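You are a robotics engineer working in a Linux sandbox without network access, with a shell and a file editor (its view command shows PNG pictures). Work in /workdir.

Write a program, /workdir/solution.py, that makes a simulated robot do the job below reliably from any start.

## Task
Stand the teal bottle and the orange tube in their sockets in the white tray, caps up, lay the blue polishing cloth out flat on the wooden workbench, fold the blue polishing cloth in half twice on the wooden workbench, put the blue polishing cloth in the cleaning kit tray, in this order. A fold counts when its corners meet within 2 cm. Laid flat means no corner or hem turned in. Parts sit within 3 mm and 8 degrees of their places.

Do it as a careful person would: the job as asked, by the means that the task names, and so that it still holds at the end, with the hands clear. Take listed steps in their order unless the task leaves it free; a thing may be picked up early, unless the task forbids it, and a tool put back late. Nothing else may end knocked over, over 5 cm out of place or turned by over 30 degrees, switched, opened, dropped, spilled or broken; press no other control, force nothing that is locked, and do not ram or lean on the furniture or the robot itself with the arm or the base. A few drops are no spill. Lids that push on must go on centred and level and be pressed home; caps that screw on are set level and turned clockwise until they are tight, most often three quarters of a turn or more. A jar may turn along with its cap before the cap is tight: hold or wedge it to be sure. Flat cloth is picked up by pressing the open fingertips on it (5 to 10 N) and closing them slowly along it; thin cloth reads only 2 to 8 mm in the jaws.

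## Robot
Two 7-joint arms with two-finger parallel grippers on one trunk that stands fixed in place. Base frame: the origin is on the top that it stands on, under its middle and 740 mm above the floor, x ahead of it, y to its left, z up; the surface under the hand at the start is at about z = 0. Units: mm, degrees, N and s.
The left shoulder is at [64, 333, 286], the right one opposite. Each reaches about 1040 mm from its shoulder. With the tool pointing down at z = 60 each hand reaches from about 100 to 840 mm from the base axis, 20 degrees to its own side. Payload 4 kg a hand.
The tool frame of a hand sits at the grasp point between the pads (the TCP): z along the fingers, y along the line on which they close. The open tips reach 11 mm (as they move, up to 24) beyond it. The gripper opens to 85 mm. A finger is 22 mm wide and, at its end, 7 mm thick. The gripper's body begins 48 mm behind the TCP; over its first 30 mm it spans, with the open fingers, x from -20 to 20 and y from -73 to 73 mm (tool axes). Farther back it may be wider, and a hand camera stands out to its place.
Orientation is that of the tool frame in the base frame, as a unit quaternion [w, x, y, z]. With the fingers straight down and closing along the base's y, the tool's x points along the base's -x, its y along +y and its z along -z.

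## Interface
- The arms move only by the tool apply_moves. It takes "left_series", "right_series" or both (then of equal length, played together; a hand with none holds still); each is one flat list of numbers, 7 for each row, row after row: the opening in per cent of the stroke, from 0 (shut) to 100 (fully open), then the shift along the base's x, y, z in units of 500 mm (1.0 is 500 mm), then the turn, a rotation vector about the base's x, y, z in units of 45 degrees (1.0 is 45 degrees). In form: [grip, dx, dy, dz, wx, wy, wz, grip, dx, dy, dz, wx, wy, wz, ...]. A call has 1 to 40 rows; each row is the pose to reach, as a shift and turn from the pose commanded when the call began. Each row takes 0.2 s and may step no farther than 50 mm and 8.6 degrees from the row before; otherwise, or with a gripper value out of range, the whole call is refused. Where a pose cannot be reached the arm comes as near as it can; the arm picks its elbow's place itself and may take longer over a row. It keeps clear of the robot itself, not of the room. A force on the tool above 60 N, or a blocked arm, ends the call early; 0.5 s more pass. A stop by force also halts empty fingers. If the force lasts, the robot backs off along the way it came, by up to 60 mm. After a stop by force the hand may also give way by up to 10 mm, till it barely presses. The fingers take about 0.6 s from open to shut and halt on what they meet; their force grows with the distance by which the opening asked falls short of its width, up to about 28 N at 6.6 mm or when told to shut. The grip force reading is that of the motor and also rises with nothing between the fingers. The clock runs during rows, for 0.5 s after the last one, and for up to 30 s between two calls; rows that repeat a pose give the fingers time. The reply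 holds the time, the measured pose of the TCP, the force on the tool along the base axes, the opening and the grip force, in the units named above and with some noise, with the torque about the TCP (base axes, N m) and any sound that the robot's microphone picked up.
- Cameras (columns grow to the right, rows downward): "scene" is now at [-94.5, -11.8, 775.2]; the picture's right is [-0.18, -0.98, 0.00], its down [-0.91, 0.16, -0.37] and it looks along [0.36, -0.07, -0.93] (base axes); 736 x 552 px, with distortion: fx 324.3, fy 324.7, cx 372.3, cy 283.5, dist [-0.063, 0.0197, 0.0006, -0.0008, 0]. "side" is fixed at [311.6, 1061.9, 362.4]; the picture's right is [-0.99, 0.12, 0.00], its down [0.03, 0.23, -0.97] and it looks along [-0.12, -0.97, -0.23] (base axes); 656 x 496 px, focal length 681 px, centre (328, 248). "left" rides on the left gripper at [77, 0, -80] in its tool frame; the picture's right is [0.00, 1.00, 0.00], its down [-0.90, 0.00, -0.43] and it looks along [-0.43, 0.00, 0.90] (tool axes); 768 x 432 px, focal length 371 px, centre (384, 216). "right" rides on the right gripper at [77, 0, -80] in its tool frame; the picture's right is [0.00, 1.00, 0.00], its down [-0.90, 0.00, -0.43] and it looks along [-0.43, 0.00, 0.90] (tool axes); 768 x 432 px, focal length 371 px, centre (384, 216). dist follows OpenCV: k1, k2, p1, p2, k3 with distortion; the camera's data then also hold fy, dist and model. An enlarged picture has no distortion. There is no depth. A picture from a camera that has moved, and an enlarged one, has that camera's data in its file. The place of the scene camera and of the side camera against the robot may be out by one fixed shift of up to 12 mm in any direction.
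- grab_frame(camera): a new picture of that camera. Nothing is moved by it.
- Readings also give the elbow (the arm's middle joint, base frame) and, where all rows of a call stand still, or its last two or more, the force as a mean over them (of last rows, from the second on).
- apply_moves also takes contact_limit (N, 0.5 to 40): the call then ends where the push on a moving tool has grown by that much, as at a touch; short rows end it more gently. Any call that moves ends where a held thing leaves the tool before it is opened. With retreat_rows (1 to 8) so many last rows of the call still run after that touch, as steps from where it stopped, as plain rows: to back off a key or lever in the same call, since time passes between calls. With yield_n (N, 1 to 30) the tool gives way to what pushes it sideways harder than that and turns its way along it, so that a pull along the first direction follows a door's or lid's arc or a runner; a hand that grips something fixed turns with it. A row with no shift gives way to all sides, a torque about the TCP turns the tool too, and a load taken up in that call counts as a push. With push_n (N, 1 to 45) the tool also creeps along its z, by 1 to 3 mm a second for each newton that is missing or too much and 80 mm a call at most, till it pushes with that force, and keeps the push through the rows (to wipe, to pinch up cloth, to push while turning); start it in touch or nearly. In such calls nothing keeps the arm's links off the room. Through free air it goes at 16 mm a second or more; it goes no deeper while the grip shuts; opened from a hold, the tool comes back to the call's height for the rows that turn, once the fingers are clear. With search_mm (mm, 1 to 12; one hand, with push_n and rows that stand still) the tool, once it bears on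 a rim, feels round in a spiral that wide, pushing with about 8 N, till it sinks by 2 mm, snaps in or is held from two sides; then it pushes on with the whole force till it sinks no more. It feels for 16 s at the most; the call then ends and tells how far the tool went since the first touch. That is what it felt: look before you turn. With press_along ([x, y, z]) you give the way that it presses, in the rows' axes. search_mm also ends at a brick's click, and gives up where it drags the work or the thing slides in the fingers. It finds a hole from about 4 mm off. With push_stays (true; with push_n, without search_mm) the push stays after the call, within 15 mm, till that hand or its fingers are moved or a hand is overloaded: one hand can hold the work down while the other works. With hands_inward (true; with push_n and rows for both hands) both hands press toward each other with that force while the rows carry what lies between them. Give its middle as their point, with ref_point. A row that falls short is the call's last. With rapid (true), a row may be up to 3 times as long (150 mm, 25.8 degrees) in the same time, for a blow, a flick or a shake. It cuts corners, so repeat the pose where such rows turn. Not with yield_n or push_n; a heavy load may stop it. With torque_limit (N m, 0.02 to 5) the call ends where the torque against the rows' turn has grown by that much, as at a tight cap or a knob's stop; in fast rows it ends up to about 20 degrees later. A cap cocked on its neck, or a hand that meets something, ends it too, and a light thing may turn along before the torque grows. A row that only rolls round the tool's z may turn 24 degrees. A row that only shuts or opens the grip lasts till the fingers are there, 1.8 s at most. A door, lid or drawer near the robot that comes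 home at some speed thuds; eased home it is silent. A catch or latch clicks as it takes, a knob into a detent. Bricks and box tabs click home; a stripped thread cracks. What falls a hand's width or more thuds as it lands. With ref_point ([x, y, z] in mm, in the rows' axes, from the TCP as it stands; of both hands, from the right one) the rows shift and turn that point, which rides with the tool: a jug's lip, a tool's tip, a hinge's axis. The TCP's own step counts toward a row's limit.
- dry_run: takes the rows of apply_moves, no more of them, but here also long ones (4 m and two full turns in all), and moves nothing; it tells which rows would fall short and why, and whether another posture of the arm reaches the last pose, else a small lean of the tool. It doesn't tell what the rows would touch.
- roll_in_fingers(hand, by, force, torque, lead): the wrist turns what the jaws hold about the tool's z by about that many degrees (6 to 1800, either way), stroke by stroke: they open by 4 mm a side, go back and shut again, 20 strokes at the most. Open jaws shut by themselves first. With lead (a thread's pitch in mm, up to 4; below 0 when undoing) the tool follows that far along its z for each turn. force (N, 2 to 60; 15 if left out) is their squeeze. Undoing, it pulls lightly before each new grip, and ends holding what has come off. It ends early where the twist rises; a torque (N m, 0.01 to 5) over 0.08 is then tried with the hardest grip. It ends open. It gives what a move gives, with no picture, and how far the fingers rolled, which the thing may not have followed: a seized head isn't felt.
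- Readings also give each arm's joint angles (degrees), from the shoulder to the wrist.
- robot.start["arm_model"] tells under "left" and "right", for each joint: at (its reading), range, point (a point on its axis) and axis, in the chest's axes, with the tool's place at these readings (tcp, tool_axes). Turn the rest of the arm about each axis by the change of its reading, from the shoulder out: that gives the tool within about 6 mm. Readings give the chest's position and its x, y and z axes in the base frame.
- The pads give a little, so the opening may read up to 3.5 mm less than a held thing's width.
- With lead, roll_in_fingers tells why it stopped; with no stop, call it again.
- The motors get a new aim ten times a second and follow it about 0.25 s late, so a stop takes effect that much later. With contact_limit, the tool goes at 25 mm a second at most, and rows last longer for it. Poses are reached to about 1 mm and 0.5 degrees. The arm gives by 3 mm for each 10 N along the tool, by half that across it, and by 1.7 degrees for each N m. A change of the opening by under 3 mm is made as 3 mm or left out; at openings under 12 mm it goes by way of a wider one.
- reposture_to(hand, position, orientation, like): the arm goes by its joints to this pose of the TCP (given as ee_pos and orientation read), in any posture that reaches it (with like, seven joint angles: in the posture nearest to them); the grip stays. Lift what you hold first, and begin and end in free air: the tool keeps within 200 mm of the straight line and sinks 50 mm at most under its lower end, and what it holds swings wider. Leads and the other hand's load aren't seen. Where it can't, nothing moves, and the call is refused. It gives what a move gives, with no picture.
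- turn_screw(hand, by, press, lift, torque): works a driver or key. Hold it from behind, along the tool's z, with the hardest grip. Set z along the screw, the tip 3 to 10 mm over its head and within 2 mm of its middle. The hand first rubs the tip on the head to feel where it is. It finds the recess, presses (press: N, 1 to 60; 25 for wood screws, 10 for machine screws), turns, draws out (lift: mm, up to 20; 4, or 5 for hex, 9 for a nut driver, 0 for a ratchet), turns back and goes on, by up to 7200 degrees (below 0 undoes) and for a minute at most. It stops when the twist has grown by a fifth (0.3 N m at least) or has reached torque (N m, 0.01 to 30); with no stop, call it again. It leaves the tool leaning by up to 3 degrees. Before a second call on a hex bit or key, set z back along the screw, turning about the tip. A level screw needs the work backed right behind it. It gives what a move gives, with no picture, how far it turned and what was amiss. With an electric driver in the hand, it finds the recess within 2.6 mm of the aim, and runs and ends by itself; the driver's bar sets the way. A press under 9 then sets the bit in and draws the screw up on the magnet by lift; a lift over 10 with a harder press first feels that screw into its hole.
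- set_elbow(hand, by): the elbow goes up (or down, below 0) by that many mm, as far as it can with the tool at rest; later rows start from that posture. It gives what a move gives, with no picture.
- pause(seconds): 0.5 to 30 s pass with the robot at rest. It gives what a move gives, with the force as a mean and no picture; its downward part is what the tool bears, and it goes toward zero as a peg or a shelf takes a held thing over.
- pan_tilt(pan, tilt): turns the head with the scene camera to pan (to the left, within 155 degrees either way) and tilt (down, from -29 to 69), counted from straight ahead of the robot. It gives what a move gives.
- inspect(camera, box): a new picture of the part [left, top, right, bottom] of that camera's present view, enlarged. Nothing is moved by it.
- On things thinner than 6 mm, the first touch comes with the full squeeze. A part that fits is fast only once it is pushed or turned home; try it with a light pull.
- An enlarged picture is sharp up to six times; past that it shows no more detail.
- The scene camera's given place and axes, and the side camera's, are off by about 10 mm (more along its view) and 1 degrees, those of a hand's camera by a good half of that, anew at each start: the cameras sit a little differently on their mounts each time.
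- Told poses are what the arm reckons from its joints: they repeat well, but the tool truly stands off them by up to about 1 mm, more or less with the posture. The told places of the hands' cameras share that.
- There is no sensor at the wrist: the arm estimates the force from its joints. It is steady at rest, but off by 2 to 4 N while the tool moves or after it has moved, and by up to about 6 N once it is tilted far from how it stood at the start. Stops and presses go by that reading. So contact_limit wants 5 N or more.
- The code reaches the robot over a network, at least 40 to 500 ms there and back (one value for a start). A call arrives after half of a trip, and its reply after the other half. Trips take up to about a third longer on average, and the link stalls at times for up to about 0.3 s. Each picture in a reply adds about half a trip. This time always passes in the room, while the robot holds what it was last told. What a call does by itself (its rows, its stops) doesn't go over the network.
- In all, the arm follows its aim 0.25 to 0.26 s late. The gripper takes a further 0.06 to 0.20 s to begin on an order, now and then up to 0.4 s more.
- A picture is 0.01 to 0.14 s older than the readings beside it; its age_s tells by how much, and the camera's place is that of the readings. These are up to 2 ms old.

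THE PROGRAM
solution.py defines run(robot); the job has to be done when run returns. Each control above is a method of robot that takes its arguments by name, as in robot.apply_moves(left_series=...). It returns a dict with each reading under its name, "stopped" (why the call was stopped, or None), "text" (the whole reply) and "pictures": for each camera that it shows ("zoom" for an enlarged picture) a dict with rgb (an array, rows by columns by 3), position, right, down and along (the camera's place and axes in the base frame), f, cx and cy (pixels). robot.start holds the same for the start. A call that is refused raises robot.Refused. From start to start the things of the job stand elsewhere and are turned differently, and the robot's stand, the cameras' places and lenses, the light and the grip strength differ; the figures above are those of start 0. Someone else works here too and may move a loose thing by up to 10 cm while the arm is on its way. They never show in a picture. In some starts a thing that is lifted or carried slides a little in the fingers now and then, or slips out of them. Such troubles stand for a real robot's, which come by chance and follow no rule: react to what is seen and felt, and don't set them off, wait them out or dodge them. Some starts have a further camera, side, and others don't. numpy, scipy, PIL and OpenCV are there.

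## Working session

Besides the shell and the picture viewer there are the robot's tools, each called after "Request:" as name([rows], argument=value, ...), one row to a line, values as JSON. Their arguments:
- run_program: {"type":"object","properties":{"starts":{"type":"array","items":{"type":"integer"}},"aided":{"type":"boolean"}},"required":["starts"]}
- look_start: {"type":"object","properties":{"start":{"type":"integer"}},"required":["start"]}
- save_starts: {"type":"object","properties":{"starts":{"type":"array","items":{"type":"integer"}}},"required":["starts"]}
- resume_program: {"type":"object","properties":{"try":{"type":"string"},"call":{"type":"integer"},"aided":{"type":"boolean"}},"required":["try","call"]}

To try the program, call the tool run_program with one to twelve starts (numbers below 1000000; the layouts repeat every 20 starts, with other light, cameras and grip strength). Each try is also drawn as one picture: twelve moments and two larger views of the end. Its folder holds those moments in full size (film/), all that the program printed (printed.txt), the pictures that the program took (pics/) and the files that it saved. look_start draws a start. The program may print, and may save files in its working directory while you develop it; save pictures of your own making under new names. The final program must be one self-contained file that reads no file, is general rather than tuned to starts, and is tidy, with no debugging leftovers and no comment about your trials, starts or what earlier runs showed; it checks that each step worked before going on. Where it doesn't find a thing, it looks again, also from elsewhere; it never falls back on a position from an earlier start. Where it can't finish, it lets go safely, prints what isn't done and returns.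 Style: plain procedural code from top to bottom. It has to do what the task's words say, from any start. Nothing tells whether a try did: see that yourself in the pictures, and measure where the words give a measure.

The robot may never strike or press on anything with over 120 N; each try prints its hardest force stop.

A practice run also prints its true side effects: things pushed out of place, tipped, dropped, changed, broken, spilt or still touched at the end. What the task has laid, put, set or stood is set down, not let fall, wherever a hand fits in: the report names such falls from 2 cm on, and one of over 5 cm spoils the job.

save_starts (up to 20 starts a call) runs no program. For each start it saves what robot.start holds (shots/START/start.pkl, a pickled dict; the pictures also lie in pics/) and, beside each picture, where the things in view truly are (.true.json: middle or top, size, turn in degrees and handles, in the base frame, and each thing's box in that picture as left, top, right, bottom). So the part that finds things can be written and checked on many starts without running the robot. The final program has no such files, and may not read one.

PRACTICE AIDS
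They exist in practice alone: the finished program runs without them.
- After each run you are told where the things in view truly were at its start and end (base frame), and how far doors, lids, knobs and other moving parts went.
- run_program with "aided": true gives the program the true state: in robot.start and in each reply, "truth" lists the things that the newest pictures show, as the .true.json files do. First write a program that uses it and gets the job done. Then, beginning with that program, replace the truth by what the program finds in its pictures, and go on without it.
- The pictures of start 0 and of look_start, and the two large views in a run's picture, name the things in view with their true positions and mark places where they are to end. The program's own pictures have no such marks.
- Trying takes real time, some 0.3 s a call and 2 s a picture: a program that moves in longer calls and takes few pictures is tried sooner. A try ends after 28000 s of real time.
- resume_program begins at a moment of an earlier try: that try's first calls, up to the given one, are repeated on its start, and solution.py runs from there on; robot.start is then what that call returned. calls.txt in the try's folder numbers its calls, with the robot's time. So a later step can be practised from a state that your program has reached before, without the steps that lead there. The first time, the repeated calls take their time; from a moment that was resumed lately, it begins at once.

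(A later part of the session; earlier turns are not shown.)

```bash
cd /workdir; cat src/d_cloth.py
```

```text
# -------------------------------------------------------- seeing the cloth

def see_cloth(view, z=2.0):
    """The outline of the cloth."""
    rgb, cells = overhead(view, view["position"] + 400 * view["axes"][:, 2], 450, z, 1.0)
    found = patches(morph(coloured(rgb, "blue"), cv2.MORPH_OPEN, 3), 4000)
    if not found:
        return None
    contour = max(cv2.findContours(found[0].astype(np.uint8), cv2.RETR_EXTERNAL, cv2.CHAIN_APPROX_NONE)[0], key=len)
    return cells[contour[:, 0, 1], contour[:, 0, 0]]


def see_wall(view):
    """Notes where the bench ends at the wall, if the picture shows it."""
    rgb, cells = overhead(view, (720, view["position"][1] + 120), 120, 0, 2.0)
    wood = np.nonzero(coloured(rgb, "wood").mean(1) > 0.5)[0]
    if len(wood) > 10 and wood[-1] < len(rgb) - 15 and rgb[wood[-1] + 12].any(1).mean() > 0.8:
        state["wall"] = cells[wood[-1], 0, 0]


def overview(place):
    """Parks the left hand and sees the cloth's outline from above with the right one."""
    others = [(420, 60), (420, -130), (420, 200), (300, 60)]
    for _ in range(7):
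        place = np.clip(place, (280, -330), (520, 200))
        p, r = viewpoint(at(place - 64 * LEFT, 0), -90, -36, 400)
        goals = {"right": (p, r, STROKE), "left": leg("left", [330, max(370, place[1] + 300), 180], attitude(20), STROKE)}
        try:
            travel({hand: [goal] for hand, goal in goals.items()})
        except Trouble:
            swing(goals)
        view = look()
        see_wall(view)
        outline = see_cloth(view)
        if outline is None and not others:
            break
        middle = others.pop(0) if outline is None else np.clip(rectangle(outline)[0], (280, -330), (520, 200))
        if outline is not None and np.linalg.norm(middle - place) < 55:
            return outline
        place = middle
    raise Trouble("the cloth was not found")


def fit_line(points):
    """A point and the direction of the line through these points, and their scatter about it."""
    middle = points.mean(0)
    _, spread, axes = np.linalg.svd(points - middle, full_matrices=False)
    return middle, axes[0], spread[-1] / np.sqrt(len(points))


def meeting(a, b):
    return a[0] + a[1] * np.linalg.lstsq(np.c_[a[1], -b[1]], b[0] - a[0], rcond=None)[0][0]


def quadrilateral(outline):
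    """Where the outline's four sides meet: far left, near left, near right and far right."""
    middle, axis, _, _ = rectangle(outline)
    lines = []
    for angle in wrap(heading(axis), 90) + np.arange(4) * 90:
        out, along = (outline - middle) @ toward(angle), (outline - middle) @ toward(angle + 90)
        side = outline[(out > 0) & (np.abs(along) < 0.75 * along.max())]
        lines.append(fit_line(side if len(side) > 5 else outline[out > 0]))
    return np.array([meeting(lines[i], lines[(i + 1) % 4]) for i in range(4)])


def outermost(outline, guess, a, b):
    """The corner of the tightest right angle, open against a and b, round the outline near the guess."""
    distances = np.linalg.norm(outline - guess, axis=1)
    near = outline[distances < distances.min() + 30]
    return np.linalg.solve([a, b], [np.percentile(near @ a, 95), np.percentile(near @ b, 95)])


def free_corners(outline):
    """The sharp right angles of an outline, best first: their flaw, tip and heading into the cloth."""
    found = []
    for i, point in enumerate(outline):
        edges = [fit_line(outline[(i + way * np.arange(3, 28)) % len(outline)]) for way in (1, -1)]
        a, b = (edge[1] * np.sign(edge[1] @ (edge[0] - point)) for edge in edges)
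        if abs(a @ b) < 0.6:
            tip, inward = meeting(*edges), unit(a + b)
            if depth_in(outline, tip + 15 * inward) > 0:
                flaw = edges[0][2] + edges[1][2] + 4 * abs(a @ b) + np.linalg.norm(tip - point) / 3
                found.append((flaw, tip, heading(inward)))
    corners = []
    for corner in sorted(found, key=lambda corner: corner[0]):
        if all(np.linalg.norm(corner[1] - other[1]) > 40 for other in corners):
            corners.append(corner)
    return corners


def shape_of(outline):
    """What the outline shows: the cloth "flat", in "half", in "quarters" or "crumpled"."""
    corners = quadrilateral(outline)
    sides = np.linalg.norm(corners - np.roll(corners, 1, 0), axis=1) / CLOTH
    missing = max(np.linalg.norm(outline - corner, axis=1).min() for corner in corners)
    print('shape', np.round(sides * CLOTH), round(missing), 'wall', round(state["wall"])) #DBG
    whole, halved = np.abs(sides - 1) < 0.09, np.abs(sides - 0.49) < 0.11
    if np.all(np.abs(sides - 1) < 0.05) and missing < 24:
        return "flat"
    if whole[::2].all() and halved[1::2].all() and missing < 25:
        return "half"
    if halved.all() and missing < 30:
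        return "quarters"
    return "crumpled"


def unmoved(outline, spot):
    """Whether the right camera still finds the cloth's outline round this spot where it was."""
    rgb, cells = overhead(look(), spot, 42, 3, 3.0)
    depth = np.array([depth_in(outline, cell) for cell in cells.reshape(-1, 2)])
    wrong = np.where(depth > 0, coloured(rgb, "wood").ravel(), coloured(rgb, "blue").ravel())
    print('  unmoved %.3f' % np.mean(wrong & (np.abs(depth) > 8))) #DBG
    return np.mean(wrong & (np.abs(depth) > 8)) < 0.06


# ------------------------------------------------------- handling the cloth

def hover(outline, tips, axes, widths):
    """Brings the open hands over their spots and makes sure that the cloth is still under them."""
    travel({hand: [tip_leg(hand, at(tips[hand], 60), axes[hand], widths[hand])] for hand in tips})
    if "right" in tips and not unmoved(outline, tips["right"][:2]):
        raise Trouble("the cloth has been moved")


def gather(rows, push):
    """Plays rows that close pressed fingers on the cloth. A pleat that gives way between them is no slip."""
    try:
        play(rows, push_n=push)
    except Slip:
        play({hand: [(*pose(hand), 0)] * 3 for hand in rows}, push_n=push)


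def pinch(outline, spots, axes, width, push):
    """Presses the open fingertips on the cloth and closes them evenly along it."""
    hover(outline, spots, axes, dict.fromkeys(spots, width))
    hands = list(spots)
    for width in (width, width + 6):
        travel({hand: [tip_leg(hand, at(spots[hand], z), axes[hand], width) for z in (14, 7)] for hand in hands})
        openings = [width] * 4 + [0.7 * width, 0.4 * width] + [0] * 3
        gather({hand: [(*pose(hand), opening) for opening in openings] for hand in hands}, push)
        hands = [hand for hand in hands if not holding(hand)]
        if not hands:
            return
        print('missed', hands) #DBG
        travel({hand: [tip_leg(hand, at(spots[hand], 25), axes[hand], width)] for hand in hands})
    raise Trouble("the fingers took up no cloth")


def chew(hands, thickness, push):
    """Bites again where cloth caught crosswise keeps the pads apart; it works itself upright that way."""
    for _ in range(3):
        wedged = [hand for hand in hands if gap(hand) > thickness]
        if wedged:
            gather({hand: [tip_leg(hand, tip_of(hand), pose(hand)[1], opening) for opening in (20, 20, 20, 0, 0, 0)]
                    for hand in wedged}, push / 2)
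            print('chewed', [gap(hand) for hand in hands]) #DBG
    if not all(holding(hand) for hand in hands):
        raise Trouble("the fingers took up no cloth")


def nip(outline, edges, inward, depths, axes, push, roll, thickness):
    """Takes up all layers at an edge: one finger stays on the cloth, the other rolls in from the bare bench."""
    def place(hand, opening):
        r = tipped(axes[hand], -inward, np.degrees(np.arctan2(roll, max(opening, 14) + 7)))
        outward = unit(np.cross(r[:, 2], np.cross(at(-inward, 0), r[:, 2])))
        return at(edges[hand] + depths[hand] * inward, 0) + outward * opening / 2, r

    widths = {hand: depths[hand] + 7 + roll for hand in edges}
    first = {hand: place(hand, widths[hand]) for hand in edges}
    hover(outline, {hand: first[hand][0] for hand in edges}, {hand: first[hand][1] for hand in edges}, widths)
    travel({hand: [tip_leg(hand, first[hand][0] + (9 + roll / 2) * UP, first[hand][1])] for hand in edges})
    asked = [1, 1, 1, 1, 0.8, 0.6, 0.4, 0.24, 0, 0, 0]
    reached = [1, 1, 1, 0.8, 0.6, 0.4, 0.24, 0.1, 0.1, 0.1, 0.1]
    rows = {hand: [] for hand in edges}
    for hand in edges:
        origin = pose(hand)[0] + 14 * first[hand][1][:, 2] - first[hand][0]
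        for share, lagging in zip(asked, reached):
            tip, r = place(hand, lagging * widths[hand])
            rows[hand].append((origin + tip - 14 * r[:, 2], r, share * widths[hand]))
    gather(rows, push)
    print('held', [gap(hand) for hand in edges]) #DBG
    chew(edges, thickness, push)


def let_go(axes, way, opening):
    """Opens the fingers on the laid cloth and draws them out of it."""
    set_fingers(axes, opening)
    travel({hand: [leg(hand, pose(hand)[0] - 30 * pose(hand)[1][:, 2] + at(8 * way, 0)),
                   leg(hand, at(pose(hand)[0][:2] + 25 * way, 110), axes[hand])] for hand in axes})


def smooth(ends, axes, way, floor=0.0):
    """Strokes the top layers out to these ends: one finger holds them while the other opens away from it."""
    def stroke(hand, short, z, opening):
        return tip_leg(hand, at(ends[hand] - short * way, floor + z), tipped(axes[hand], way, -4), opening)

    travel({hand: [stroke(hand, 68, z, 14) for z in (60, 12, 1.5)] for hand in ends}, 160.0)
    play({hand: [stroke(hand, 75 - opening / 2, 1 + opening / 29, opening) for opening in np.linspace(14, 84, 9)]
          for hand in ends})
    travel({hand: [stroke(hand, 33, 50, 84), stroke(hand, 10, 55, 0)] for hand in ends})


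def press_corner(spot, r, floor=0.0):
    """Presses a curled corner down with the right hand's shut fingers."""
    travel({"right": [tip_leg("right", at(spot, floor + z), r, 0) for z in (35, 2, 2, 2, 2, 55)]}, 100.0)


def work_middle():
    """The line on the bench, beside the tray, along which the cloth is worked."""
    return float(np.clip(state["tray"]["middle"][1] + 420, 20, 45))


def spread(outline):
    """Lifts the cloth by two corners, lets it hang out and lays it by drawing it forward over the bench."""
    corners = free_corners(outline)
    print('  corners', [(round(f, 1), *np.round(p), round(b)) for f, p, b in corners[:4]]) #DBG
    pairs = [dict(left=a, right=b) for a in corners for b in corners
             if a[1][1] > b[1][1] and 130 < np.linalg.norm(a[1] - b[1]) < 1.05 * CLOTH]
    if pairs:
        chosen = min(pairs, key=lambda pair: sum(flaw - tip[0] / 100 for flaw, tip, _ in pair.values()))
    else:
        tip = outline[outline[:, 0].argmax()]
        chosen = dict(right=corners[0] if corners else (0, tip, heading(outline.mean(0) - tip)))
    spots, first, last = {}, {}, {}
    for hand, (_, tip, inward) in chosen.items():
        inward += {"left": -28, "right": 6}[hand]
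        spots[hand] = tip + 7 * toward(inward)
        yaw = SIDE[hand] * (wrap(SIDE[hand] * inward + 90 - 20, 180) + 20)
        first[hand] = attitude(yaw)
        last[hand] = attitude(yaw + wrap(-SIDE[hand] * 45 - yaw, 180))
    pinch(outline, spots, first, 54, 8)
    middle, half = work_middle(), CLOTH / 2 - 20

    def hold(hand, x, z, tilt, slant=0.0):
        across, sag = half * toward(slant)
        tip = [x, middle + SIDE[hand] * across, z - 2 * sag * (hand == "right")]
        return tip_leg(hand, tip, turn([0.3 * slant, 0, 0]) @ tipped(last[hand], AHEAD, tilt))

    travel({hand: [leg(hand, at(pose(hand)[0], 110)), hold(hand, 320, 200, 20), hold(hand, 200, 282, 38)]
            for hand in spots}, 150.0)
    # Hanging askew for a moment takes some of the skew out of the weave.
    travel({hand: [hold(hand, 200, 312, 45, 48)] * 3 + [hold(hand, 200, 282, 38)] for hand in spots}, 150.0)
    path = ((295, 238, 26), (470, 62, 8), (525, 28, -12.5), (545, 26, -25))
    travel({hand: [hold(hand, *point) for point in path] for hand in spots}, 130.0)
    set_fingers(spots, 40)
    travel({hand: [leg(hand, at(pose(hand)[0], 80))] for hand in spots})
    return np.array([425, middle])


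def fold_once(outline):
    """Lifts the flat cloth by the ends of its middle line, so that it hangs in half, and lays it toward the robot."""
    far_left, near_left, near_right, far_right = quadrilateral(outline)
    across, ahead = unit(near_left - near_right), unit(far_left - near_left + far_right - near_right)
    near_left, near_right = outermost(outline, near_left, -ahead, across), outermost(outline, near_right, -ahead, -across)
    print('  near', I(near_left), I(near_right)) #DBG
    across, half = unit(near_left - near_right), CLOTH / 2 - 15
    middle = (near_left + near_right) / 2 + CLOTH / 2 * ahead
    spots = {hand: middle + SIDE[hand] * half * across for hand in HANDS}
    pinch(outline, spots, {hand: attitude(heading(across) - 90 + SIDE[hand] * 90) for hand in HANDS}, 37, 9)
    axes = {hand: attitude(SIDE[hand] * 90) for hand in HANDS}
    crease = np.array([348.0, work_middle()])

    def hold(hand, short, z, tilt):
        tip = at(crease + short * AHEAD + SIDE[hand] * half * LEFT, z)
        return tip_leg(hand, tip, tipped(axes[hand], -AHEAD, tilt))

    travel({hand: [tip_leg(hand, at(tip_of(hand), 149), pose(hand)[1]), hold(hand, 219, 144, 18)] for hand in HANDS}, 140.0)
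    path = ((109, 108, 18), (53, 64, 15), (15, 26.5, 15), (0, 7.7, 15))
    travel({hand: [hold(hand, *point) for point in path] for hand in HANDS}, 110.0)
    let_go(axes, -AHEAD / 2, 30)
    return crease + 70 * AHEAD


def fold_again(outline):
    """Takes the strip's left end at both its corners, turns it over onto the right end and smooths it."""
    far_left, near_left, near_right, far_right = quadrilateral(outline)
    way = unit(far_right - far_left)
    out = toward(heading(way) + 90)
    axes = {"right": attitude(heading(out) - 180, 2), "left": attitude(heading(out), 8)}
    edges = {"right": outermost(outline, far_left, -way, out) - 22 * out}
    apart = max(92.0, (edges["right"] - near_left) @ out - 20)
    edges["left"] = near_left + ((edges["right"] - near_left) @ out - apart) * out
    ends = {"right": outermost(outline, far_right, way, out) - 22 * out + 3 * way}
    ends["left"] = near_right + ((ends["right"] - near_right) @ out - apart) * out
    print('  apart %d' % apart) #DBG
    depths = {"right": 40, "left": 41}
    travel({"right": [leg("right", at(edges["right"] + 220 * way, 170), attitude(-150))],
            "left": [leg("left", at(edges["left"] - 100 * way - 25 * out, 150), attitude(10))]})
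    nip(outline, edges, way, depths, axes, 9, 1.5, 5.5)

    def hold(hand, share, z, turned):
        first, last = edges[hand] + (depths[hand] - 2) * way, ends[hand] - {"right": 41, "left": 38}[hand] * way
        r = tipped(axes[hand], way, turned * {"right": 55, "left": 31}[hand])
        return tip_leg(hand, at(first + share * (last - first), z), r)

    path = ((0.04, 30, 0), (0.2, 68, 0.1), (0.45, 84, 0.45), (0.7, 72, 0.8), (0.9, 42, 0.93), (1, 21, 1))
    travel({hand: [hold(hand, *point) for point in path] for hand in HANDS}, 125.0)
    set_fingers(HANDS, 24)
    travel({hand: [leg(hand, pose(hand)[0] + at(25 * way, 6)), leg(hand, pose(hand)[0] + at(45 * way, 30)),
                   tip_leg(hand, at(ends[hand] - 40 * way, 70), axes[hand])] for hand in HANDS}, 110.0)
    smooth({"right": ends["right"] + 2 * out, "left": ends["left"] + 4 * out}, axes, way)
    press_corner(ends["right"] + 2 * out - 4 * way, tipped(axes["right"], way, 15))
    travel({"left": [leg("left", at(ends["left"] - 340 * way - 20 * out, 150), attitude(20), STROKE)],
            "right": [leg("right", at(ends["right"], 170), attitude(-140), STROKE)]})
    return ends["right"] - 70 * way - 50 * out


def put_away(outline):
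    """Pinches up all layers along the last crease, carries the cloth hanging and draws it out flat in the tray."""
    locate_tray()
    far_left, near_left, _, _ = quadrilateral(outline)
    out = unit(far_left - near_left)
    lead, way = toward(heading(out) + 90), state["tray"]["axis"]
    far, near = outermost(outline, far_left, lead, out), outermost(outline, near_left, lead, -out)
    apart, width = max(98.0, (far - near) @ out - 48), 70
    spots, first, last, ends = {}, {}, {}, {}
    for hand in HANDS:
        spot = (far + near) / 2 - SIDE[hand] * apart / 2 * out
        beside = outline[(np.abs((outline - spot) @ out) < 14) & ((outline - spot) @ lead > -40)]
        spots[hand] = spot + lead * (np.median(beside @ lead) - spot @ lead - width / 2 - 4)
        first[hand], last[hand] = (attitude(heading(v) - 180 + SIDE[hand] * 90, 4) for v in (lead, way))
        ends[hand] = compartment() + 66 * way + SIDE[hand] * apart / 2 * toward(heading(way) + 90)

    def lift(hand, back, z, tilt):
        return tip_leg(hand, at(spots[hand] - back * lead, z), tipped(first[hand], lead, tilt), 0)

    def hold(hand, short, z, tilt, opening=0):
        return tip_leg(hand, at(ends[hand] - short * way, FLOOR + z), tipped(last[hand], way, tilt), opening)

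    swing({"right": leg("right", at(spots["right"] - 110 * lead, 170), attitude(-150), width),
           "left": leg("left", at(spots["left"] + 120 * lead - 25 * out, 150), attitude(10), width)})
    pinch(outline, spots, first, width, 11)
    print('held', [gap(hand) for hand in HANDS]) #DBG
    if V.get('chew'): chew(HANDS, 9, 11) #DBG
    travel({hand: [lift(hand, 8, 35, 5), lift(hand, 45, 110, 20), lift(hand, 70, 145, 20), hold(hand, 130, 135, 22)]
            for hand in HANDS}, 130.0)
    dbg_report('Thang') #DBG
    path = ((132, 101, 22), (95, 72, 20), (45, 42, 10), (8, 20, 0), (0, 7, 1))
    travel({hand: [hold(hand, *point) for point in path] for hand in HANDS}, 80.0)
    play({hand: [hold(hand, opening / 2, 7, 1, opening) for opening in np.r_[13, 13, np.linspace(13, 44, 8)]]
          for hand in HANDS}, push_n=7)
    travel({hand: [hold(hand, 22, 40, 1, 44), hold(hand, 10, 130, 10, 44)] for hand in HANDS}, 150.0)
    travel({"left": [leg("left", [300, 100, 170], attitude(20), STROKE)]})
    return compartment()
```

```bash
cd /workdir; cat src/a_base.py
```

```text
import re

import cv2
import numpy as np
from scipy.optimize import least_squares
from scipy.spatial.transform import Rotation

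UP = np.array([0.0, 0.0, 1.0])
AHEAD = np.array([1.0, 0.0])
LEFT = np.array([0.0, 1.0])
DOWN = np.diag([-1.0, 1.0, -1.0])
HANDS = ("left", "right")
SIDE = {"left": 1.0, "right": -1.0}
STROKE = 85.0
CEILING = 555.0          # joint centres stay this low, under the wall shelf
WALL_MARGIN = 75.0       # and this far from the wall behind the bench
CLEAR = 175.0            # a hand this high passes over everything on the bench
WRIST_EASE = 97.5        # bent further, the wrist makes the elbow give way
SLACK = 1.5              # of an arm's margins, so much may be used up in need
FLOOR = 4.0              # height of the tray's floor
CLOTH = 290.0            # side of the square cloth
PARTS = {"teal": "bottle", "orange": "tube"}
SHAPES = ["crumpled", "flat", "half", "quarters"]
CLOTH_STEPS = ["lay the cloth out flat", "fold the cloth in half", "fold it in half again", "put it in the tray"]

UPRIGHT = np.array([-105.0, 15.0, -68.0, 125.0, 16.0, 55.0, 133.0])
READY = np.array([-89.0, 65.0, -121.0, 127.0, 52.0, 97.0, 133.0])
CAMERA = np.array([77.0, 0.0, -80.0])
WRIST = 310.0            # from the TCP back to the wrist's middle
PLAIN = 2.2              # a ring's edges stand out from the rest of the picture by this much

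WOOD = np.array([0.667, 0.529, 0.392], np.float32)
COLOURS = {              # hue range, saturation range and least value, once the bench is made WOOD
    "teal": ((150, 198), (0.25, 1), 0.12),
    "orange": ((5, 32), (0.63, 1), 0.3),
    "blue": ((199, 250), (0.12, 1), 0.08),
    "white": ((0, 360), (0, 0.24), 0.42),
    "wood": ((15, 50), (0.27, 0.62), 0.3),
    "bright": ((0, 360), (0.27, 1), 0.08),
}

state = {}


class Trouble(Exception):
    """A step that cannot be carried on."""


class Slip(Trouble):
    """What the fingers held has left them."""


# ---------------------------------------------------------------- geometry

def unit(v):
    v = np.asarray(v, float)
    return v / max(np.linalg.norm(v), 1e-9)


def turn(vector):
    return Rotation.from_rotvec(np.asarray(vector, float), degrees=True).as_matrix()


def turn_between(r0, r1):
    return Rotation.from_matrix(r1 @ r0.T).as_rotvec(degrees=True)


def heading(v):
    return np.degrees(np.arctan2(v[1], v[0]))


def toward(angle):
    return np.array([np.cos(np.radians(angle)), np.sin(np.radians(angle))])


def wrap(angle, period=360.0):
    return (angle + period / 2) % period - period / 2


def at(xy, z):
    return np.array([xy[0], xy[1], z], float)


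def attitude(yaw, lean=0.0):
    """Fingers down with the camera looking toward yaw; lean swings the tips that way."""
    return turn([0, 0, yaw]) @ turn([0, -lean, 0]) @ DOWN


def tip_reach(gap):
    """How far the fingertips stand beyond the TCP at this opening."""
    return np.sqrt(57.0 ** 2 - (gap / 2 - 6.0) ** 2) - 32.8


# -------------------------------------------------------------------- arms

def call(name, **arguments):
    try:
        reply = getattr(state["robot"], name)(**arguments)
    except state["robot"].Refused as refusal:
        raise Trouble(f"the robot refused a move: {refusal}")
    if "left_ee_pos" in reply:
        state["now"] = reply
    return reply


def pose(hand):
    w, x, y, z = state["now"][hand + "_orientation"]
    return np.array(state["now"][hand + "_ee_pos"], float), Rotation.from_quat([x, y, z, w]).as_matrix()


def joints(hand):
    return np.array(state["now"][hand + "_joint angles"], float)


def gap(hand):
    return state["now"][hand + "_finger_gap"]


def force(hand):
    return np.array(state["now"][hand + "_contact_force"], float)


def forward(hand, q):
    """Tool place, tool axes, joint points and joint axes for these joint angles."""
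    model = state["model"][hand]
    r, t = np.eye(3), state["chest"].copy()
    points, axes = [], []
    for p, a, change in zip(np.array(model["point"]), np.array(model["axis"]), np.asarray(q) - model["at"]):
        points.append(r @ p + t)
        axes.append(r @ a)
        step = cv2.Rodrigues(a * np.radians(change))[0]
        t = t + r @ (p - step @ p)
        r = r @ step
    return r @ model["tcp"] + t, r @ np.array(model["tool_axes"]).T, np.array(points), np.array(axes)


def jacobian_of(hand, q):
    p, r, points, axes = forward(hand, q)
    return p, r, np.vstack([np.cross(axes, p - points).T / 1000, axes.T])


def follow(hand, q, goal, relief=0.8):
    """The posture in which the arm reaches a nearby pose: with the least motion, and easing a sharply bent wrist."""
    for _ in range(2):
        p, r, jacobian = jacobian_of(hand, q)
        error = np.r_[(goal[0] - p) / 1000, cv2.Rodrigues(goal[1] @ r.T)[0].ravel()]
        inverse = jacobian.T @ np.linalg.inv(jacobian @ jacobian.T + 1e-5 * np.eye(6))
        ease = relief * (np.clip(q[5], -WRIST_EASE, WRIST_EASE) - q[5])
        q = q + np.degrees(inverse @ error) + (np.eye(7) - inverse @ jacobian)[:, 5] * ease
    return q


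def elbow_height(hand, q):
    return forward(hand, q)[2][3, 2]


def swung(hand, q, rise):
    """The posture after the elbow has gone up by that much with the tool at rest."""
    goal, height = forward(hand, q)[:2], elbow_height(hand, q) + rise
    for _ in range(12):
        free = np.linalg.svd(jacobian_of(hand, q)[2])[2][-1]
        missing, slope = height - elbow_height(hand, q), elbow_height(hand, q + free) - elbow_height(hand, q)
        if abs(missing) < 3 or abs(slope) < 0.2:
            break
        q = follow(hand, q + free * np.clip(missing / slope, -12, 12), goal, 0.0)
    return q


def room(hand, q, level=CEILING):
    """A posture's margin, in about degrees, to joint stops, shelf, wall and bench; less if the elbow rose from level."""
    limits = np.array(state["model"][hand]["range"])
    points = forward(hand, q)[2]
    ceiling = CEILING - 0.3 * max(0.0, points[3, 2] - level)
    margins = [(q - limits[:, 0]).min() - 3, (limits[:, 1] - q).min() - 3, (points[3, 2] - 180) / 4, -15 - q[2]]
    for x, _, z in points[[3, 5]]:
        margins += [(ceiling - z) / 4, (state["wall"] - WALL_MARGIN - x) / 4]
    return min(margins)


def rooms_along(hand, q, poses, least):
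    """The arm's margin at each of these poses, as far as it stays above the least."""
    level, rooms = elbow_height(hand, q), []
    for goal in poses:
        q = follow(hand, q, goal)
        rooms.append(room(hand, q, level))
        if rooms[-1] < least:
            return rooms[:-1]
    return rooms


def best_elbow(hand, q, poses):
    """The elbow shift after which the arm gets farthest along these poses, and how many of them it then reaches."""
    best = (0, 0)
    for slack in (0.0, SLACK):
        least = min(-slack, room(hand, q) - 0.5)
        for rise in (0, -50, 50, -100, 100, -150, 150):
            posture = swung(hand, q, rise)
            count = len(rooms_along(hand, posture, poses, least)) if room(hand, posture) >= least else 0
            if count == len(poses):
                return rise, count
            if count > best[1]:
                best = (rise, count)
        if best[1]:
            break
    return best


def best_posture(hand, route):
    """The posture for a route's first pose that leaves the arm the most room along the rest, or None."""
    q = READY
    for goal in steps({hand: forward(hand, q)[:2]}, {hand: route[:1]}, 300.0)[hand]:
        q = follow(hand, q, goal, 0.0)
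    poses = steps({hand: route[0]}, {hand: route}, 220.0)[hand]
    best = (-SLACK, None)
    for way in (1, -1):
        posture, free = q, way * np.linalg.svd(jacobian_of(hand, q)[2])[2][-1]
        for _ in range(16):
            ahead = np.linalg.svd(jacobian_of(hand, posture)[2])[2][-1]
            free = ahead * np.sign(ahead @ free)
            posture = wrap(follow(hand, posture + 8 * free, route[0], 0.0))
            if room(hand, posture) > best[0] and np.linalg.norm(forward(hand, posture)[0] - route[0][0]) < 2:
                rooms = rooms_along(hand, posture, poses, best[0])
                if len(rooms) == len(poses):
                    best = (min(room(hand, posture), *rooms), posture)
    return best[1]


def steps(starts, routes, speed):
    """Cuts the legs (place, axes, opening) of each hand's route into rows of equal count."""
    rows = {hand: [] for hand in routes}
    last = dict(starts)
    for leg in range(len(next(iter(routes.values())))):
        count = 1
        for hand, route in routes.items():
            (p0, r0), (p1, r1) = last[hand][:2], route[leg][:2]
            count = max(count, np.linalg.norm(p1 - p0) / (speed * 0.2), np.linalg.norm(turn_between(r0, r1)) / 8.0)
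        count = int(np.ceil(count))
        for hand, route in routes.items():
            (p0, r0), (p1, r1, opening) = last[hand][:2], route[leg]
            spin = turn_between(r0, r1)
            for share in np.arange(1, count + 1) / count:
                rows[hand].append((p0 + share * (p1 - p0), turn(share * spin) @ r0, opening))
            last[hand] = route[leg]
    return rows


def play(rows, **options):
    """Sends rows of (place, axes, opening in mm) for one or both hands. True if a touch ended them."""
    base = {hand: pose(hand) for hand in rows}
    first = steps(base, {hand: rows[hand][:1] for hand in rows}, 240.0)
    rows = {hand: first[hand] + rows[hand][1:] for hand in rows}
    while any(rows.values()):
        count = 40
        for hand in rows:
            turns = [np.linalg.norm(turn_between(base[hand][1], row[1])) for row in rows[hand]]
            count = min(count, next((i for i, angle in enumerate(turns) if angle > 120), len(turns)))
        series = {}
        for hand in rows:
            flat = []
            for p, r, opening in rows[hand][:count]:
                flat += [np.clip(100 * opening / STROKE, 0, 100), *((p - base[hand][0]) / 500),
                         *(turn_between(base[hand][1], r) / 45)]
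            series[hand + "_series"] = [float(v) for v in flat]
            base[hand], state["opening"][hand] = (p, r), opening
        stopped = call("apply_moves", **series, **options)["stopped"]
        trace(state["now"], list(rows), base) #DBG
        if stopped and "left the tool" in stopped:
            row = re.search(r"row (\d+)", stopped)
            if row is None or any(state["opening"][hand] == 0 for hand in rows):
                raise Slip(stopped)
            # Open fingers lose nothing when cloth that clung to them drops off.
            print('  clung', stopped) #DBG
            return play({hand: rows[hand][int(row[1]):] or rows[hand][-1:] for hand in rows}, **options)
        if stopped:
            if not {"contact_limit", "search_mm"} & set(options):
                raise Trouble(stopped)
            return True
        rows = {hand: rows[hand][count:] for hand in rows}
    return False


def leg(hand, p, r=None, opening=None):
    return (np.asarray(p, float), pose(hand)[1] if r is None else r,
            state["opening"][hand] if opening is None else opening)


def travel(routes, speed=220.0, **options):
    """Takes one or both hands along their legs, moving an elbow where it would be in the way."""
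    rows = steps({hand: pose(hand) for hand in routes}, routes, speed)
    while any(rows.values()):
        count = min(len(poses) for poses in rows.values())
        for hand in rows:
            rise, reached = best_elbow(hand, joints(hand), rows[hand])
            if rise:
                print('  elbow', hand, rise, reached, len(rows[hand])) #DBG
                call("set_elbow", hand=hand, by=float(rise))
                least = min(-SLACK, room(hand, joints(hand)) - 0.5)
                reached = len(rooms_along(hand, joints(hand), rows[hand][:reached], least))
            count = min(count, reached)
        if count == 0:
            raise Trouble("an arm has no way to its next pose")
        if play({hand: rows[hand][:count] for hand in rows}, **options):
            return True
        if any(np.linalg.norm(pose(hand)[0] - rows[hand][count - 1][0]) > 25 for hand in rows):
            raise Trouble("an arm fell short of its pose")
        rows = {hand: rows[hand][count:] for hand in rows}
    return False


def move(hand, p, r=None, opening=None, speed=220.0, **options):
    return travel({hand: [leg(hand, p, r, opening)]}, speed, **options)


def raised(step):
    """The leg at a height that clears everything on the bench."""
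    return (at(step[0], max(step[0][2], CLEAR)), *step[1:])


def swing(goals, then={}):
    """Takes hands over the bench to their goals: straight if the arm has room, also for the legs then, else by its joints."""
    routes = {}
    for hand in sorted(goals, reverse=True):
        here, goal = leg(hand, *pose(hand)), goals[hand]
        far = np.linalg.norm((goal[0] - here[0])[:2]) > 180
        route = [raised(here), raised(goal), goal] if far else [goal]
        poses = steps({hand: here}, {hand: route + then.get(hand, [])}, 220.0)[hand]
        if len(rooms_along(hand, joints(hand), poses, 1.0)) < len(poses):
            posture = best_posture(hand, [raised(goal), goal] + then.get(hand, []))
            if posture is None:
                raise Trouble("an arm has no posture for its next pose")
            if here[0][2] < CLEAR - 20:
                travel({hand: [raised(here)]})
            reposture(hand, posture)
            route = [goal]
        routes[hand] = route
    count = max(len(route) for route in routes.values())
    travel({hand: (route + route[-1:] * count)[:count] for hand, route in routes.items()})


def set_fingers(hands, opening):
    play({hand: [(*pose(hand), opening)] for hand in hands})


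def reposture(hand, q):
    p, r, _, _ = forward(hand, q)
    x, y, z, w = Rotation.from_matrix(r).as_quat()
    reply = call("reposture_to", hand=hand, position=p.tolist(), orientation=[w, x, y, z], like=[float(v) for v in q])
    print('  reposture', I(q), 'got', I(joints(hand))) #DBG
    trace(reply, [hand]) #DBG
    if reply["stopped"]:
        raise (Slip if "left the tool" in reply["stopped"] else Trouble)(reply["stopped"])


def lower_elbows():
    """Draws both hands out from under the shelf and swings the elbows out and down."""
    starts = {hand: pose(hand) for hand in HANDS}

    def wrist_roll(hand, route):
        q = joints(hand)
        for row in steps(starts, {hand: route}, 200.0)[hand]:
            q = follow(hand, q, row)
        return abs(q[6])

    routes = {}
    for hand in HANDS:
        options = [[(np.array([230.0, SIDE[hand] * 520, 200.0]), attitude(SIDE[hand] * yaw), STROKE)]
                   for yaw in (0, 40, 80)]
        routes[hand] = min(options, key=lambda route: wrist_roll(hand, route))
    play(steps(starts, routes, 200.0))
    for hand in HANDS:
        for posture, rise in ((UPRIGHT, 100.0), (READY, -200.0)):
            try:
                reposture(hand, posture)
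            except Trouble:
                print('refused', hand, rise) #DBG
                call("set_elbow", hand=hand, by=rise)
                reposture(hand, posture)


def tipped(r, way, angle):
    """The attitude with the wrist tipped toward that way."""
    return turn(np.cross(UP, at(way, 0)) * angle) @ r


def tip_leg(hand, tip, r, opening=None):
    """A leg given by the place of the fingertips."""
    opening = state["opening"][hand] if opening is None else opening
    return leg(hand, np.asarray(tip, float) - r[:, 2] * tip_reach(opening), r, opening)


def tip_of(hand):
    p, r = pose(hand)
    return p + r[:, 2] * tip_reach(gap(hand))


def holding(hand):
    return state["opening"][hand] == 0 and gap(hand) > 1.0


def upright(hand):
    """The hand's attitude with the fingers straight down."""
    return attitude(heading(pose(hand)[1][:, 1]) - 90)


def withdraw():
    """Lowers what the hands still hold, lets go of it and takes them up from the bench."""
    for hand in HANDS:
        try:
            if holding(hand) and tip_of(hand)[2] > 45:
                travel({hand: [tip_leg(hand, at(tip_of(hand), 30), upright(hand))]}, 100.0, contact_limit=8)
        except Trouble as trouble:
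            print(f"The {hand} hand could not go down: {trouble}")
    for hand in HANDS:
        try:
            set_fingers([hand], min(STROKE, gap(hand) + 25))
        except Trouble as trouble:
            print(f"The {hand} hand could not open: {trouble}")
    for hand in HANDS:
        try:
            p = pose(hand)[0]
            crowded = hand == "left" and np.linalg.norm((p - pose("right")[0])[:2]) < 200
            if p[2] < 170 or crowded:
                clear = at(p[:2] + 220 * crowded * LEFT, 190)
                travel({hand: [leg(hand, at(p, max(p[2], 110))), leg(hand, clear), leg(hand, clear, upright(hand))]}, 150.0)
        except Trouble as trouble:
            print(f"The {hand} hand could not rise: {trouble}")
```

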